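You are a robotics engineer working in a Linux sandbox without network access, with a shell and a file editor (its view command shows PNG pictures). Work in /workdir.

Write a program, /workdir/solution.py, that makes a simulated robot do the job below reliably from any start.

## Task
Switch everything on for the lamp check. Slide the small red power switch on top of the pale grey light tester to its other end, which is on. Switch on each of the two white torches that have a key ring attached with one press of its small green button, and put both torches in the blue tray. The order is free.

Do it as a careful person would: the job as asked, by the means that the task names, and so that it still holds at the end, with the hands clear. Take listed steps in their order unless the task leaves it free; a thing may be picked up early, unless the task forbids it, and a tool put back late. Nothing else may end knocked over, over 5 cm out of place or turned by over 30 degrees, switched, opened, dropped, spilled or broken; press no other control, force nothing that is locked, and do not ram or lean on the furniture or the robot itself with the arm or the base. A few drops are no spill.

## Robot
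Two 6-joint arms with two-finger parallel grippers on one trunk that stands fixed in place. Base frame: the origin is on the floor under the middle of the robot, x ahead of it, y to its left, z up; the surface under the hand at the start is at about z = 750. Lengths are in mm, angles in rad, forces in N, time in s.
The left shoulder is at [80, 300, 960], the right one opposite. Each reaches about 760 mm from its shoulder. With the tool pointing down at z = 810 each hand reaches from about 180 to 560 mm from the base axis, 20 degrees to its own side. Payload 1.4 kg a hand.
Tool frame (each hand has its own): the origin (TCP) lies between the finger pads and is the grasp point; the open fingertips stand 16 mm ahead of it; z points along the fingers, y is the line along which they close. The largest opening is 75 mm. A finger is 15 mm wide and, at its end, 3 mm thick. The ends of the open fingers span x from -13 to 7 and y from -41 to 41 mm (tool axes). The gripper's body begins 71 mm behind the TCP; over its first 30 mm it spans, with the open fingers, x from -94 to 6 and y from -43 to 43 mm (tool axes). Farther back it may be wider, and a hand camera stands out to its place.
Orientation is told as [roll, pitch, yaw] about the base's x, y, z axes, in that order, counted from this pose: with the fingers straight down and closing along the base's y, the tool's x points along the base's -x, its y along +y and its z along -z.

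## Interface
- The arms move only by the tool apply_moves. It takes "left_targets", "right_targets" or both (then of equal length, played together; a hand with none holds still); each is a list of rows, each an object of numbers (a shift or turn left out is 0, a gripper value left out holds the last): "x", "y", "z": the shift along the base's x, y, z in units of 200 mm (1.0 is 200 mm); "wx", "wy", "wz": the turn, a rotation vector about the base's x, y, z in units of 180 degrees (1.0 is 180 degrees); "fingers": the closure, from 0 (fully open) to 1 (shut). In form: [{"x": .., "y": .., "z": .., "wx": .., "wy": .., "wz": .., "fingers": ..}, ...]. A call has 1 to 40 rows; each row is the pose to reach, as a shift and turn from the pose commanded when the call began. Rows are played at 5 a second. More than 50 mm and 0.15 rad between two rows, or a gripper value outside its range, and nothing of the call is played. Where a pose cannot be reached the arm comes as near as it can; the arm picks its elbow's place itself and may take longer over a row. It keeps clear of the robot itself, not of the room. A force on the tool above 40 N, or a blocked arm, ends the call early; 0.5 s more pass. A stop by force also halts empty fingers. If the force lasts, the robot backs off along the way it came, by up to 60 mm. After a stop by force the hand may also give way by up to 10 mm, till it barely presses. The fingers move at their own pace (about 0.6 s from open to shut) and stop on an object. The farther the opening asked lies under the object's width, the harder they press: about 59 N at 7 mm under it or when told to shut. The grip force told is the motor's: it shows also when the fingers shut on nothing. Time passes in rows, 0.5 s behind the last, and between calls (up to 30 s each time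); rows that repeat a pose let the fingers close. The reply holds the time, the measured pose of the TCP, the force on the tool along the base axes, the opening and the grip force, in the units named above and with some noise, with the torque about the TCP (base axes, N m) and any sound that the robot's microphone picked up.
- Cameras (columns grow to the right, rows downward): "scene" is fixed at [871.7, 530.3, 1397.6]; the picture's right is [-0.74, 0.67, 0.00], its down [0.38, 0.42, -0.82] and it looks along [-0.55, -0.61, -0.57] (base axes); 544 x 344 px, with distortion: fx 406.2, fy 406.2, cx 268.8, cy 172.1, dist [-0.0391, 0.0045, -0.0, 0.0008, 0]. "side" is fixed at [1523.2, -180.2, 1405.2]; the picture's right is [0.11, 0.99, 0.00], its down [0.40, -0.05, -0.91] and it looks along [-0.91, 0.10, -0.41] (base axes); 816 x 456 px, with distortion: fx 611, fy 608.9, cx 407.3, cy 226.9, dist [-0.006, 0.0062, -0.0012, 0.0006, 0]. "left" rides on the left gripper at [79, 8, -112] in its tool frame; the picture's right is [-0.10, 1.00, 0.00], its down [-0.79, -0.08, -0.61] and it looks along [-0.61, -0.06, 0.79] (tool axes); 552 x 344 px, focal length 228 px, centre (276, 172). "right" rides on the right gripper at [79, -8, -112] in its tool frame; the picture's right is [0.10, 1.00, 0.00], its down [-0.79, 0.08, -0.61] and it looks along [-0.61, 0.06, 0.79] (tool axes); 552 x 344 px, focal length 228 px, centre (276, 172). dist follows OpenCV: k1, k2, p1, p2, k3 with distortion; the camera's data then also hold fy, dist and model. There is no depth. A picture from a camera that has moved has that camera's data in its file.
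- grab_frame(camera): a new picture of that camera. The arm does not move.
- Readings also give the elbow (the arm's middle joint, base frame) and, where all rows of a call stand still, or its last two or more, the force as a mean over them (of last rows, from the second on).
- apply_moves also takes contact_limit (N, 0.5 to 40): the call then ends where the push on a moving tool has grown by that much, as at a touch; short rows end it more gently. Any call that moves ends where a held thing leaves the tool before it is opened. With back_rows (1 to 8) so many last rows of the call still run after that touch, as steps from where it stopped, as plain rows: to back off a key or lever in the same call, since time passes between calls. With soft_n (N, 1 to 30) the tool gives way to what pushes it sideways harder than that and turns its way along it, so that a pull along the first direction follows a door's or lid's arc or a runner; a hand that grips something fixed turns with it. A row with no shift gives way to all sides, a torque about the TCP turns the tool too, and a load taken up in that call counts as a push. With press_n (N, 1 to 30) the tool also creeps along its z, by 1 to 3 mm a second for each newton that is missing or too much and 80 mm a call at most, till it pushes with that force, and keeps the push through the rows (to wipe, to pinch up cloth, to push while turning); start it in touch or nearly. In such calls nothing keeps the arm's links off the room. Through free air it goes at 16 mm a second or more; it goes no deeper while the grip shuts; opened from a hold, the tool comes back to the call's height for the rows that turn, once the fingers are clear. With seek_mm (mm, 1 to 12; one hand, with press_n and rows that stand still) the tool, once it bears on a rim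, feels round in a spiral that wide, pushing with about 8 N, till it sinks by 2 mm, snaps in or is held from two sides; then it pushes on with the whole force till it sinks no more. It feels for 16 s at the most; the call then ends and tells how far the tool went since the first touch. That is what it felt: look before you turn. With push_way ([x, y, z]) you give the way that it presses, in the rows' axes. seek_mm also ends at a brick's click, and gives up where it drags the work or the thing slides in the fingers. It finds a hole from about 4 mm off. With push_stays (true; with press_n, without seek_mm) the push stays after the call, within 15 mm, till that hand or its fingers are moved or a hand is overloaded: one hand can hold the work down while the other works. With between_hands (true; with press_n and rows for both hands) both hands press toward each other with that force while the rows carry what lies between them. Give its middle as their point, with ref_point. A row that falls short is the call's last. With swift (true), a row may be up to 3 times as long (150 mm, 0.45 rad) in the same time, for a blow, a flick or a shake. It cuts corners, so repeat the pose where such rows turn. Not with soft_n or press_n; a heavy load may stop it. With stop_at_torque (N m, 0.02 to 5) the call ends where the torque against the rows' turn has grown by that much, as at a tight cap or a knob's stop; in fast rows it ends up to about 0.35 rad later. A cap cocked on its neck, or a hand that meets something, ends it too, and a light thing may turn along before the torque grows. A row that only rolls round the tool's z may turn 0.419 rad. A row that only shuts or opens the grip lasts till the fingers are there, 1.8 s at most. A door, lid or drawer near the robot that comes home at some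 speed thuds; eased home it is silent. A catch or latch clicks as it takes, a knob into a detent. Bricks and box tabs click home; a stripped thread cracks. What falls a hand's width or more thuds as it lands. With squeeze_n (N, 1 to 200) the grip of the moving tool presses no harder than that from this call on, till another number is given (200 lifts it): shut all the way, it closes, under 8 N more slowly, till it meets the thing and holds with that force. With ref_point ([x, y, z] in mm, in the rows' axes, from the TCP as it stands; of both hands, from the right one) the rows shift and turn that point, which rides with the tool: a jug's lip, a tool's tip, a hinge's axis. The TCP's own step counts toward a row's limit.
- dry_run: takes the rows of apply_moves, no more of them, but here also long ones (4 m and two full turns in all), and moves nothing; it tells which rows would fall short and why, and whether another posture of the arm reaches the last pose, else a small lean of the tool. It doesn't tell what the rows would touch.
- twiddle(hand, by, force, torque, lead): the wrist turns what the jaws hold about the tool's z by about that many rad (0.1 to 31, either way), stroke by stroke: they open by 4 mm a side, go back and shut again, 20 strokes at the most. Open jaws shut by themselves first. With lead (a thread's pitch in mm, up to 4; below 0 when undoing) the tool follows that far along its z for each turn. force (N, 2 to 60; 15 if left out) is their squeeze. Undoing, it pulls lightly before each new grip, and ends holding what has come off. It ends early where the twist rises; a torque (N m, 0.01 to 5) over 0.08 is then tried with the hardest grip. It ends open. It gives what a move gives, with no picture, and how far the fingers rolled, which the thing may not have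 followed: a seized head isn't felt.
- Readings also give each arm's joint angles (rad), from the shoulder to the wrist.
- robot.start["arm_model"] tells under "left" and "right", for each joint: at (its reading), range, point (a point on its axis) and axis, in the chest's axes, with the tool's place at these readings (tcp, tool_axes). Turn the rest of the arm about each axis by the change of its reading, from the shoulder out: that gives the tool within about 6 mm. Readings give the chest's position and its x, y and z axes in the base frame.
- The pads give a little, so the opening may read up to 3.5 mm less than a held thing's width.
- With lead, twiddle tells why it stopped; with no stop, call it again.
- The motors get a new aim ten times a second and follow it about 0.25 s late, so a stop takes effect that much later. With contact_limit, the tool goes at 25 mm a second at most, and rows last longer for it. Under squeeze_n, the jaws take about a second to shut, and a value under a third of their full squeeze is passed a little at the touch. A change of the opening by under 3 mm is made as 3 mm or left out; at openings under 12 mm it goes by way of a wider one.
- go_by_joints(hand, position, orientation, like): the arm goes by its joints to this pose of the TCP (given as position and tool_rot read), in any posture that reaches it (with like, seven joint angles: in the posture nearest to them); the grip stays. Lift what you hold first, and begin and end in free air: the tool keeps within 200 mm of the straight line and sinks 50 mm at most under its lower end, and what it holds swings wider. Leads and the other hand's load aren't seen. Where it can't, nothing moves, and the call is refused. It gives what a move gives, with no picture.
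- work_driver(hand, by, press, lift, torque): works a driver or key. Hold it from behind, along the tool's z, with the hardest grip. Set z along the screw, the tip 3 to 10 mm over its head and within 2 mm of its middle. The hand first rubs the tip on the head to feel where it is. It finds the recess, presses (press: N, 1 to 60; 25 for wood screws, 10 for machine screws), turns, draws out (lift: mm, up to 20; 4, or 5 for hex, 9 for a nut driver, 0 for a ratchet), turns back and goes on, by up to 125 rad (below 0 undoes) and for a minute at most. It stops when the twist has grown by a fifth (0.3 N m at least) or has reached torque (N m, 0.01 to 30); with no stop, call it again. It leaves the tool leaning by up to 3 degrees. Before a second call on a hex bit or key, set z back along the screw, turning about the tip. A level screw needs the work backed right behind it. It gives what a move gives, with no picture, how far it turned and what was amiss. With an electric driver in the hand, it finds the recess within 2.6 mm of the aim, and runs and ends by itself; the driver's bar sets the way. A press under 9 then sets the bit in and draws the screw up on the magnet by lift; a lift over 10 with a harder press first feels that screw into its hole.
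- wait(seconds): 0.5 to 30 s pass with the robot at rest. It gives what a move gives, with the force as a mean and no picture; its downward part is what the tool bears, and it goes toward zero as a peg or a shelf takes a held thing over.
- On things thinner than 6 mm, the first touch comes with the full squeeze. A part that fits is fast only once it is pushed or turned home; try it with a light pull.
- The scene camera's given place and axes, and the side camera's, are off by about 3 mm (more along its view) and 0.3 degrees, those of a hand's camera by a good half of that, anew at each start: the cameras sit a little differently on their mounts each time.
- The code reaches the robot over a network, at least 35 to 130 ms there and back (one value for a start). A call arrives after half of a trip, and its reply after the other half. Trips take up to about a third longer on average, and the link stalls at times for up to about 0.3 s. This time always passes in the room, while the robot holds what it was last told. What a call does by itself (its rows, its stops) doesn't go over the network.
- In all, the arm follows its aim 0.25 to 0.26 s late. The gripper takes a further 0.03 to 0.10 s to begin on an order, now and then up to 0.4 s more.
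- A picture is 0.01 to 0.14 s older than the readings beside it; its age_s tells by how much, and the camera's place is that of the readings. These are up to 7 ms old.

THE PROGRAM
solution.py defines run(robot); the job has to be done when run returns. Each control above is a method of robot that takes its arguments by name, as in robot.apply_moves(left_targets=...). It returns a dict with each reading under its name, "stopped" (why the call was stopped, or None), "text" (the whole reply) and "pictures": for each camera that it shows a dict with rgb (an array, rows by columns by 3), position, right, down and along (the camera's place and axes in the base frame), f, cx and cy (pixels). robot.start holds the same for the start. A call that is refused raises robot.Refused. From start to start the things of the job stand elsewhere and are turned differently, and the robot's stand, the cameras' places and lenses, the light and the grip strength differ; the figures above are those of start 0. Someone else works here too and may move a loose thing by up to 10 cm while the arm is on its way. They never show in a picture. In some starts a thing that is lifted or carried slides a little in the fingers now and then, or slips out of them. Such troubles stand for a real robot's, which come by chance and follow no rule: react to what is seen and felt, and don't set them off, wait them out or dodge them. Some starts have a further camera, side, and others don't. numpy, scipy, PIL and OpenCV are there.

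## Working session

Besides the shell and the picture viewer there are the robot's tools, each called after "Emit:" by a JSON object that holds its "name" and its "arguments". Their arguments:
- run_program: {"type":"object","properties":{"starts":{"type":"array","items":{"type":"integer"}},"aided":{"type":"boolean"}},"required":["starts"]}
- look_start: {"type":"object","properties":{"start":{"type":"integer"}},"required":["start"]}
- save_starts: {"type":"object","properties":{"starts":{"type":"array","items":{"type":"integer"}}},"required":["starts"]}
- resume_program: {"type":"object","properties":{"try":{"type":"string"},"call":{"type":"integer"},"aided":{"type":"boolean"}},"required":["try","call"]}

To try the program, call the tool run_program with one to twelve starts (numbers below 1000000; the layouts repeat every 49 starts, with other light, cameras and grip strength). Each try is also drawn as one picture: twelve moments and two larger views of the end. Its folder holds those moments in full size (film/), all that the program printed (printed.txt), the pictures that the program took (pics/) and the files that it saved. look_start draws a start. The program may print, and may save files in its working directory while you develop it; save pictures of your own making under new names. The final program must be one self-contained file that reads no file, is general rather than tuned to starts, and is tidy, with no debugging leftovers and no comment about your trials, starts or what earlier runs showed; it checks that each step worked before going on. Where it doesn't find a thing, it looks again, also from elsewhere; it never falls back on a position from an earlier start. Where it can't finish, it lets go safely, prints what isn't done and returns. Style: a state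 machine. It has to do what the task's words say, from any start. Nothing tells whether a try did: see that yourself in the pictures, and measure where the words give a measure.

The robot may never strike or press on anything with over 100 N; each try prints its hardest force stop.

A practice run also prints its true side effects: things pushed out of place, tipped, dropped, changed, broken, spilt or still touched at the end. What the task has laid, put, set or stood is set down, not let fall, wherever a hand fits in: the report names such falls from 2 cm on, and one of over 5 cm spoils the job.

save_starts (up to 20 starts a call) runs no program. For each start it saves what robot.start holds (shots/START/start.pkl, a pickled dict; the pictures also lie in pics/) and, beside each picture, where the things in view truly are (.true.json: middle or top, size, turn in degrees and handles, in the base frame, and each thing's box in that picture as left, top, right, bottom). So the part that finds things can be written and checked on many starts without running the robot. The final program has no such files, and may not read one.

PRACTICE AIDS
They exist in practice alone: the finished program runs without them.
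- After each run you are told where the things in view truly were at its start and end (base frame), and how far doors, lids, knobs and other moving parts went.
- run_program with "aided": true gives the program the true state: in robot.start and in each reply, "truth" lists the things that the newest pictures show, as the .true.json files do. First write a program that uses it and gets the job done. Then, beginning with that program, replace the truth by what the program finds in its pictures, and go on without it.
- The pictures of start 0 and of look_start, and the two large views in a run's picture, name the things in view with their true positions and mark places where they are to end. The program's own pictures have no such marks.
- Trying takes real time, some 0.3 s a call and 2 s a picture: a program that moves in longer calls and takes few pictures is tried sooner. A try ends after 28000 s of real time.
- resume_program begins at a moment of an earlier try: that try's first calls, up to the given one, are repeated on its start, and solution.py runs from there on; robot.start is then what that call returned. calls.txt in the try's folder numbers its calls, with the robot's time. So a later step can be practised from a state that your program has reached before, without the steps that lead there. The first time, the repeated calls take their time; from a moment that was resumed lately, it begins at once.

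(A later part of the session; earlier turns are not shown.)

```bash
cd /workdir && sed -n 1,400p /tmp/final.py
```

```text
"""Lamp check: slides the tester's switch on, lights the two torches with key rings and lays them in the blue tray.

The joint readings are too rough for this, so each hand picture is located on the bench's print, and the things are
found by fitting their outlines. A torch is lit by squeezing its button against its other flank; where no hand can do
that, it is first laid on a better spot, and where no hand can take it, it is first nudged into the open. The states
are the methods of `Job`:

    survey -> choose -> slide | press | nudge | pick -> carry -> set_down -> choose ... -> survey -> choose -> finish

A step that fails its check leads to `recover` and from there to a new survey.
"""
import contextlib
import copy
import math

import cv2
import numpy as np
from scipy.ndimage import maximum_filter1d
from scipy.optimize import least_squares
from scipy.spatial.transform import Rotation

# ---------------------------------------------------------------- geometry (mm, rad)

BENCH_Z = 750.0
UP = np.array([0.0, 0.0, 1.0])
TOOL_DOWN = np.diag([-1.0, 1.0, -1.0])
SIDE = {"left": 1, "right": -1}
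rad = math.radians


def euler(order, *angles):
    """Rotation matrices from angles, which may be arrays."""
    angles = np.stack(np.broadcast_arrays(*angles), -1)
    matrices = Rotation.from_euler(order, angles.reshape(-1, len(order))).as_matrix()
    return matrices.reshape(angles.shape[:-1] + (3, 3))


def rot_z(a):
    return euler("z", a)


def tool_axes(yaw, pitch=0.0, roll=0.0):
    """Fingers down, camera behind; pitch leans the fingers forward, roll to the left."""
    return euler("ZXY", yaw, roll, -pitch) @ TOOL_DOWN


def to_rotvec(R):
    return Rotation.from_matrix(R).as_rotvec()


def from_rotvec(v):
    return Rotation.from_rotvec(v).as_matrix()


def turned(R, v):
    return (R @ np.asarray(v, float)[..., None])[..., 0]


def norm(v):
    return np.linalg.norm(v, axis=-1)


def dot(a, b):
    return (a * b).sum(-1)


def wrap(a):
    return (a + math.pi) % (2 * math.pi) - math.pi


def heading(a):
    return np.stack([np.cos(a), np.sin(a), np.zeros_like(a)], -1)


def combinations(*values):
    """One flat array per list of values, which together run through all their combinations."""
    return [a.ravel() for a in np.meshgrid(*values, indexing="ij")]


def polyline(corners, spacing):
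    corners = np.asarray(corners, float)
    pieces = [np.linspace(a, b, math.ceil(norm(b - a) / spacing), endpoint=False)
              for a, b in zip(corners, corners[1:])]
    return np.vstack(pieces + [corners[-1:]])


def plane_grid(x0, y0, rows, cols, step, z):
    xs, ys = np.meshgrid(x0 + step * np.arange(rows), y0 + step * np.arange(cols), indexing="ij")
    return np.stack([xs, ys, np.full_like(xs, z, float)], -1)


def blur(a, sigma):
    return cv2.GaussianBlur(np.asarray(a, np.float32), (0, 0), sigma)


def grow(mask, pixels):
    disc = cv2.getStructuringElement(cv2.MORPH_ELLIPSE, (2 * pixels + 1,) * 2)
    return cv2.dilate(mask.astype(np.uint8), disc) > 0


def sample(image, uv):
    """Values of an image at an array (a, b, 2) of pixel positions."""
    uv = uv.astype(np.float32)
    return cv2.remap(image, uv[..., 0], uv[..., 1], cv2.INTER_LINEAR)


# ---------------------------------------------------------------- arm kinematics

UPPER_ARM, FOREARM, ELBOW_BEND, WRIST, HAND, HAND_OFFSET = 264.0, 252.3, 0.240, 73.9, 166.5, 44.0
JOINT_LOW = np.array([-1.9, -0.5, 0.55, -1.3, -1.25, -1.88])
JOINT_HIGH = np.array([1.9, 1.85, 2.75, 1.36, 1.25, 1.88])
TRUNK_FRONT = 180.0
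HAND_CORNERS = np.array([[54.0, 0, -181], [-93, -61, -69], [-93, 61, -69], [7, -61, -56], [7, 61, -56]])


def shoulder(hand):
    return np.array([60.0, 300.0 * SIDE[hand], 960.0])


def inverse(hand, p, R):
    """Joint angles for tool poses; for one out of reach, those of the nearest pose."""
    w = p - HAND * R[..., 2] - HAND_OFFSET * R[..., 0] - shoulder(hand)
    azimuth = np.arctan2(w[..., 1], w[..., 0])
    out, across = heading(azimuth), heading(azimuth + math.pi / 2)
    pitch = np.arctan2(dot(R[..., 2], out), R[..., 2, 2]) % (2 * math.pi)
    r, z = dot(w, out) - 20 - WRIST * np.sin(pitch), w[..., 2] - WRIST * np.cos(pitch)
    c = np.clip((r * r + z * z - UPPER_ARM ** 2 - FOREARM ** 2) / (2 * UPPER_ARM * FOREARM), -1, 0.97)
    elbow = np.arccos(c)
    lift = np.arctan2(r, z) - np.arctan2(FOREARM * np.sin(elbow), UPPER_ARM + FOREARM * c)
    lean = np.arcsin(np.clip(dot(R[..., 2], across), -1, 1))
    roll = np.arctan2(dot(R[..., 0], across), dot(R[..., 1], across))
    return np.stack([azimuth, lift, elbow + ELBOW_BEND, pitch - lift - elbow - ELBOW_BEND, lean, roll], -1)


def forward(hand, q):
    azimuth, lift, elbow, wrist, lean, roll = np.moveaxis(q, -1, 0)
    links = (UPPER_ARM, lift), (FOREARM, lift + elbow - ELBOW_BEND), (WRIST, lift + elbow + wrist)
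    r, z = 20 + sum(n * np.sin(a) for n, a in links), sum(n * np.cos(a) for n, a in links)
    R = euler("ZYX", azimuth, lift + elbow + wrist, -lean) @ rot_z(roll)
    p = shoulder(hand) + r[..., None] * heading(azimuth) + z[..., None] * UP
    return p + HAND * R[..., 2] + HAND_OFFSET * R[..., 0], R


def joint_margin(hand, p, R):
    """How far poses are inside the joint ranges (rad); negative outside."""
    q = inverse(hand, p, R)
    return np.minimum(q - JOINT_LOW, JOINT_HIGH - q).min(-1)


def trunk_room(p, R):
    """How far the whole hand stays in front of the robot's trunk."""
    return p[..., 0] + (R[..., 0, :] @ HAND_CORNERS.T).min(-1) - TRUNK_FRONT


# ---------------------------------------------------------------- cameras

class View:
    """A picture with its camera.

    `hidden` marks the pixels that the own gripper covers; `located` tells whether the bench's print confirmed the pose.
    """

    def __init__(self, picture):
        self.rgb = np.asarray(picture["rgb"])
        self.c = np.array(picture["position"], float)
        axes = np.array([picture["right"], picture["down"], picture["along"]], float).T
        self.R = Rotation.from_matrix(axes).as_matrix()
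        self.f = np.array([picture["f"], picture.get("fy", picture["f"])], float)
        self.centre = np.array([picture["cx"], picture["cy"]], float) - 0.5
        self.dist = np.array(picture.get("dist", [0.0] * 5), float)
        self.hidden = np.zeros(self.rgb.shape[:2], bool)
        self.features, self.located = {}, False

    def feature(self, colour):
        if colour not in self.features:
            self.features[colour] = blur(colour(self), 0.6)
        return self.features[colour]

    def placed(self, c, R):
        view = copy.copy(self)
        view.c, view.R = c, R
        return view

    def project(self, points):
        q = (np.asarray(points, float) - self.c) @ self.R
        depth = np.maximum(q[..., 2], 1.0)
        x, y = q[..., 0] / depth, q[..., 1] / depth
        if self.dist.any():
            k1, k2, p1, p2, k3 = self.dist
            r = np.minimum(x * x + y * y, 2.0)
            x, y = x * k + 2 * p1 * x * y + p2 * (r + 2 * x * x), y * k + p1 * (r + 2 * y * y) + 2 * p2 * x * y
        return np.stack([x, y], -1) * self.f + self.centre

    def shows(self, uv, border=1):
        """Whether pixels lie in the picture and clear of the gripper."""
        rows, cols = self.hidden.shape
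        u, v = uv[..., 0], uv[..., 1]
        inside = (u >= border) & (u <= cols - 1 - border) & (v >= border) & (v <= rows - 1 - border)
        return inside & ~self.hidden[np.clip(v, 0, rows - 1).round().astype(int),
                                     np.clip(u, 0, cols - 1).round().astype(int)]

    def pixel_size(self, points):
        """Millimetres of a level surface per pixel at these points."""
        d = np.asarray(points, float) - self.c
        return np.sqrt(np.maximum(d @ self.R[:, 2], 1) ** 3 / np.maximum(-d[..., 2], 1)) / self.f[0]


# ---------------------------------------------------------------- camera pose from the bench's print

class BenchMap:
    """A top view of the print on the bench, built from the pictures of this run.

    The joint readings place a hand camera only roughly; matching its picture with
    this map gives its true pose.
    """

    STEP = 1.5

    def __init__(self):
        self.grid = plane_grid(60, -660, 540, 880, self.STEP, BENCH_Z)
        self.total = np.zeros(self.grid.shape[:2], np.float32)
        self.weight = np.zeros_like(self.total)

    def _window(self, view):
        """The part of the map that a view can show sharply."""
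        reach = 2.2 * (view.c[2] - BENCH_Z)
        middle = view.c[:2] + 0.6 * reach * view.R[:2, 2]
        lo = np.maximum((middle - reach - self.grid[0, 0, :2]) / self.STEP, 0).astype(int)
        hi = np.maximum((middle + reach - self.grid[0, 0, :2]) / self.STEP, 1).astype(int)
        return slice(lo[0], hi[0]), slice(lo[1], hi[1])

    def _flatten(self, view, grid):
        """The print's contrast on the grid, and where it is seen."""
        rgb = blur(view.rgb, 0.5)
        r, g, b = np.moveaxis(rgb, -1, 0)
        things = (rgb.min(2) > 165) | (b > 1.6 * r + 15) | (g > 1.2 * np.maximum(r, b) + 5) | (r > 2 * g + 10)
        uv = view.project(grid)
        ray = grid - view.c
        seen = view.shows(uv) & (sample(grow(things, 2).astype(np.float32), uv) < 0.01)
        seen &= -ray[..., 2] > 0.33 * np.linalg.norm(ray, axis=-1)
        ink = sample((r - b) / (rgb.mean(2) + 40), uv)
        wide = 15 / self.STEP
        return (ink - blur(ink * seen, wide) / (blur(seen, wide) + 1e-3)) * seen, seen

    def add(self, view):
        window = self._window(view)
        ink, seen = self._flatten(view, self.grid[window])
        weight = seen / (view.pixel_size(self.grid[window]) ** 2 + 2)
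        # Things off the bench's plane would blur the map: a view counts where it agrees with it.
        old, new = blur(self.total[window] / (self.weight[window] + 1e-6), 1.5), blur(ink, 1.5)
        agreement = blur(old * new, 8) / np.sqrt(blur(old * old, 8) * blur(new * new, 8) + 1e-8)
        weight *= np.where(self.weight[window] > 0, np.clip(agreement / 0.4 - 1, 0.15, 1) ** 2, 1)
        self.total[window] += weight * ink
        self.weight[window] += weight

    def _matches(self, view, half, radius, sigma):
        """Pairs of bench points: where the view puts a patch, and where the map has it."""
        window = self._window(view)
        grid, known = self.grid[window], self.weight[window] > 0
        ink, seen = self._flatten(view, grid)
        ink = blur(ink, sigma / self.STEP)
        reference = blur(self.total[window] / (self.weight[window] + 1e-6), sigma / self.STEP)
        h, r = int(half / self.STEP), math.ceil(radius / self.STEP)
        offsets = np.arange(-h, h)
        here, there = [], []
        for i in range(h + r, ink.shape[0] - h - r, h):
            for j in range(h + r, ink.shape[1] - h - r, h):
                box = slice(i - h, i + h), slice(j - h, j + h)
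                patch = ink[box]
                if seen[box].mean() < 0.65 or known[box].mean() < 0.6 or patch.std() < 0.008:
                    continue
                fit = cv2.matchTemplate(reference[i - h - r:i + h + r, j - h - r:j + h + r], patch,
                                        cv2.TM_CCOEFF_NORMED)
                _, best, _, (b, a) = cv2.minMaxLoc(fit)
                if best < 0.5 or min(a, b) == 0 or max(a, b) == 2 * r:
                    continue
                shift = [k - r + 0.5 * (lo - hi) / (lo + hi - 2 * best - 1e-9)
                         for k, lo, hi in ((a, fit[a - 1, b], fit[a + 1, b]), (b, fit[a, b - 1], fit[a, b + 1]))]
                energy = patch * patch / (patch * patch).sum()
                middle = grid[i, j] + self.STEP * np.array([energy.sum(1) @ offsets, energy.sum(0) @ offsets, 0])
                here.append(middle)
                there.append(middle + self.STEP * np.array(shift + [0]))
        return np.array(here), np.array(there)

    def locate(self, view, spread=(8.0, 0.06), search=36):
        """The view at its true pose, or None. spread: the given pose's error (mm, rad)."""
        start, x = view, np.zeros(6)
        scale = np.repeat(spread, 3)
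        rng = np.random.default_rng(0)

        def pose(x):
            return start.c + x[:3] * scale[:3], from_rotvec(x[3:] * scale[3:]) @ start.R

        for half, radius, sigma, tolerance in ((36, search, 3.0, 4.0), (27, 9, 2.0, 2.0), (21, 4, 1.5, 1.5)):
            here, there = self._matches(view, half, radius, sigma)
            if len(here) < 8:
                return None
            rays = (here - view.c) @ view.R
            size = np.maximum(view.pixel_size(here), 1)[:, None] ** 0.5

            def misses(x):
                c, R = pose(x)
                d = rays @ R.T
                return (c + d * ((BENCH_Z - c[2]) / np.minimum(d[:, 2:], -1)) - there)[:, :2] / size

            if radius == search:
                e0 = misses(x)
                J = np.stack([(misses(x + 0.1 * e) - e0) / 0.1 for e in np.eye(6)], -1)
                picks = rng.integers(len(here), size=(400, 4))
                A, y = J[picks].reshape(400, 8, 6), e0[picks].reshape(400, 8, 1)
                trials = -np.linalg.solve(A.swapaxes(1, 2) @ A + np.eye(6), A.swapaxes(1, 2) @ y)[..., 0]
                errors = np.linalg.norm(e0 + np.einsum("nij,tj->tni", J, trials), axis=-1)
                x = trials[np.argmax((errors < tolerance).sum(1) - 0.1 * (trials ** 2).sum(1))]
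            x = least_squares(lambda x: np.r_[misses(x).ravel(), 0.3 * x], x, loss="cauchy",
                              f_scale=tolerance / 2).x
            view = start.placed(*pose(x))
        good = np.linalg.norm(misses(x), axis=1) < 1.0
        if good.sum() < max(15, 0.45 * len(good)) or np.linalg.eigvalsh(np.cov(here[good, :2].T))[0] < 20 ** 2:
            return None
        view.located = True
        return view


# ---------------------------------------------------------------- the gripper in its own camera

FULL_OPENING = 75.0
# Edges of a finger as the hand camera sees them: tool x, distance outward from the pad, tool z.
FINGER_INNER = np.array([[4.4, -0.1, 14.7], [-5.1, 0.0, 15.0], [-12.6, 0.3, 7.7], [-20.1, 0.5, -0.3],
                         [-27.1, 0.8, -9.6], [-33.1, 1.2, -16.3]])
FINGER_OUTER = np.array([[5.4, 4.0, 11.7], [4.4, 5.5, 7.7], [3.9, 6.8, 2.7], [3.9, 7.7, -2.3],
                         [5.2, 7.8, -9.0], [7.4, 9.4, -19.9], [7.9, 12.0, -27.3], [8.5, 15.7, -37.8]])
FINGER_ROOT = np.array([[9.0, 24.0, -55.0], [9.0, 0.0, -55.0], [-50.0, 2.0, -45.0], [-50.0, 24.0, -55.0]])


def finger(edge, sign, opening):
    return (edge + [0, opening / 2, 0]) * [1, sign, 1]


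class Mount:
    """Where a hand's camera sits in the tool frame, refined from the fingers' outline."""

    SHIFTS = np.arange(-12, 12.01, 0.25)

    def __init__(self, hand):
        s = SIDE[hand]
        self.nominal = np.array([79.0, 8.0 * s, -112.0])
        self.c = self.nominal
        axes = [[-0.0975 * s, 0.9952, 0], [-0.7869, -0.077 * s, -0.6122], [-0.6093, -0.0597 * s, 0.7907]]
        self.R = Rotation.from_matrix(np.array(axes).T).as_matrix()
        self.evidence = []

    def learn(self, view):
        """Takes in a picture with the fingers fully open."""
        view = view.placed(self.nominal, self.R)
        points, normals = [], []
        for sign in (-1, 1):
            for edge, outward in ((FINGER_INNER, -sign), (FINGER_OUTER, sign)):
                corners = finger(edge, sign, FULL_OPENING)
                for a, b in zip(corners, corners[1:]):
                    du, dv = view.project(b) - view.project(a)
                    points += [a + (b - a) * t for t in (0.125, 0.375, 0.625, 0.875)]
                    normals += [np.array([dv, -du]) * np.sign(dv) * outward / math.hypot(du, dv)] * 4
        points, normals = np.array(points), np.array(normals)
        uv = view.project(points)
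        colours = sample(blur(np.sqrt(view.rgb.astype(np.float32)), 0.7),
                         uv[:, None] + normals[:, None] * self.SHIFTS[:, None])
        step = np.linalg.norm(np.roll(colours, -3, 1) - np.roll(colours, 3, 1), axis=2)
        step[:, :3] = step[:, -3:] = 0
        edge = np.maximum(step - np.maximum.reduce([np.roll(step, k, 1) for k in (12, 16, 20)]), 0)
        self.evidence.append(edge / (edge.max(1, keepdims=True) + 0.5))
        edge, rows = np.mean(self.evidence, 0), np.arange(len(points))
        J = np.stack([((view.placed(self.nominal + e, self.R).project(points) - uv) * normals).sum(1)
                      for e in np.eye(3)])
        best = np.zeros(3)
        for span, pitch in ((5.0, 0.5), (0.8, 0.1)):
            line = np.arange(-span, span + 0.01, pitch)
            trials = best + np.stack(np.meshgrid(line, line, line), -1).reshape(-1, 3)
            k = np.clip((trials @ J - self.SHIFTS[0]) / 0.25, 0, len(self.SHIFTS) - 1.01)
            i = k.astype(int)
            score = (edge[rows, i] * (i + 1 - k) + edge[rows, i + 1] * (k - i)).mean(1)
            best = trials[np.argmax(score - 0.0005 * (trials ** 2).sum(1))]
        self.c = self.nominal + best

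    def view(self, picture, p, R, opening):
        """The picture as taken from the tool pose (p, R)."""
        view = View(picture).placed(self.c, self.R)
        hidden = np.zeros(view.hidden.shape, np.uint8)
        for sign in (-1, 1):
            corners = view.project(finger(np.vstack([FINGER_INNER, FINGER_OUTER, FINGER_ROOT]), sign, opening))
            cv2.fillConvexPoly(hidden, cv2.convexHull(corners.round().astype(np.int32)), 1)
        body = [[x, y, z] for x, z in ((5, -58), (-40, -100)) for y in (-opening / 2 - 24, opening / 2 + 24)]
        cv2.fillConvexPoly(hidden, cv2.convexHull(view.project(body).round().astype(np.int32)), 1)
        view.hidden = grow(hidden, 2)
        return view.placed(p + R @ self.c, R @ self.R)

    def tool_pose(self, view):
        R = view.R @ self.R.T
        return view.c - R @ self.c, R
```

```bash
cd /workdir && python - <<'P'
import ast,builtins,re,symtable
src=open('/tmp/final.py').read()
tree=ast.parse(src)
g={}; exec(compile(src,'final','exec'),g)
def walk(t):
    for s in t.get_symbols():
        if s.is_global() and s.is_referenced() and s.get_name() not in g and not hasattr(builtins,s.get_name()): print('undefined',s.get_name())
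        if t.get_type()=='function' and s.is_local() and not s.is_referenced() and not s.is_parameter() and not s.get_name().startswith('_') and not any(s.get_name() in [x.get_name() for x in c.get_symbols()] for c in t.get_children()): print('unused local',t.get_name(),s.get_name())
    for c in t.get_children(): walk(c)
walk(symtable.symtable(src,'final','exec'))
names=[n.name for n in ast.walk(tree) if isinstance(n,(ast.FunctionDef,ast.ClassDef))]+[k for k in g if not k.startswith('__')]
for n in set(names):
    if len(re.findall(r'\b'+n+r'\b',src))<2: print('unused',n)
print(re.findall(r'print\(.*',src))
P
```

```text
undefined side
undefined z
undefined x
undefined y
unused local match widest
unused local ring_evidence centres
unused local ring_evidence ways
unused local slot_evidence light
unused local chart_bench R
unused local grasp arm
unused local survey side
unused local choose tray
unused __getitem__
['print("Trouble:", trouble)', 'print("Not done: " + "; ".join(self.undone()) if self.undone() else "Done.")']
```

```bash
cd /workdir && cp -r src src_final && cp /tmp/final.py solution.py && md5sum solution.py && tail -5 solution.py
```

```text
238b8b3fbf5ff717f76342a53b62e2fc  solution.py
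        self.park()


def run(robot):
    Job(robot).run()
```

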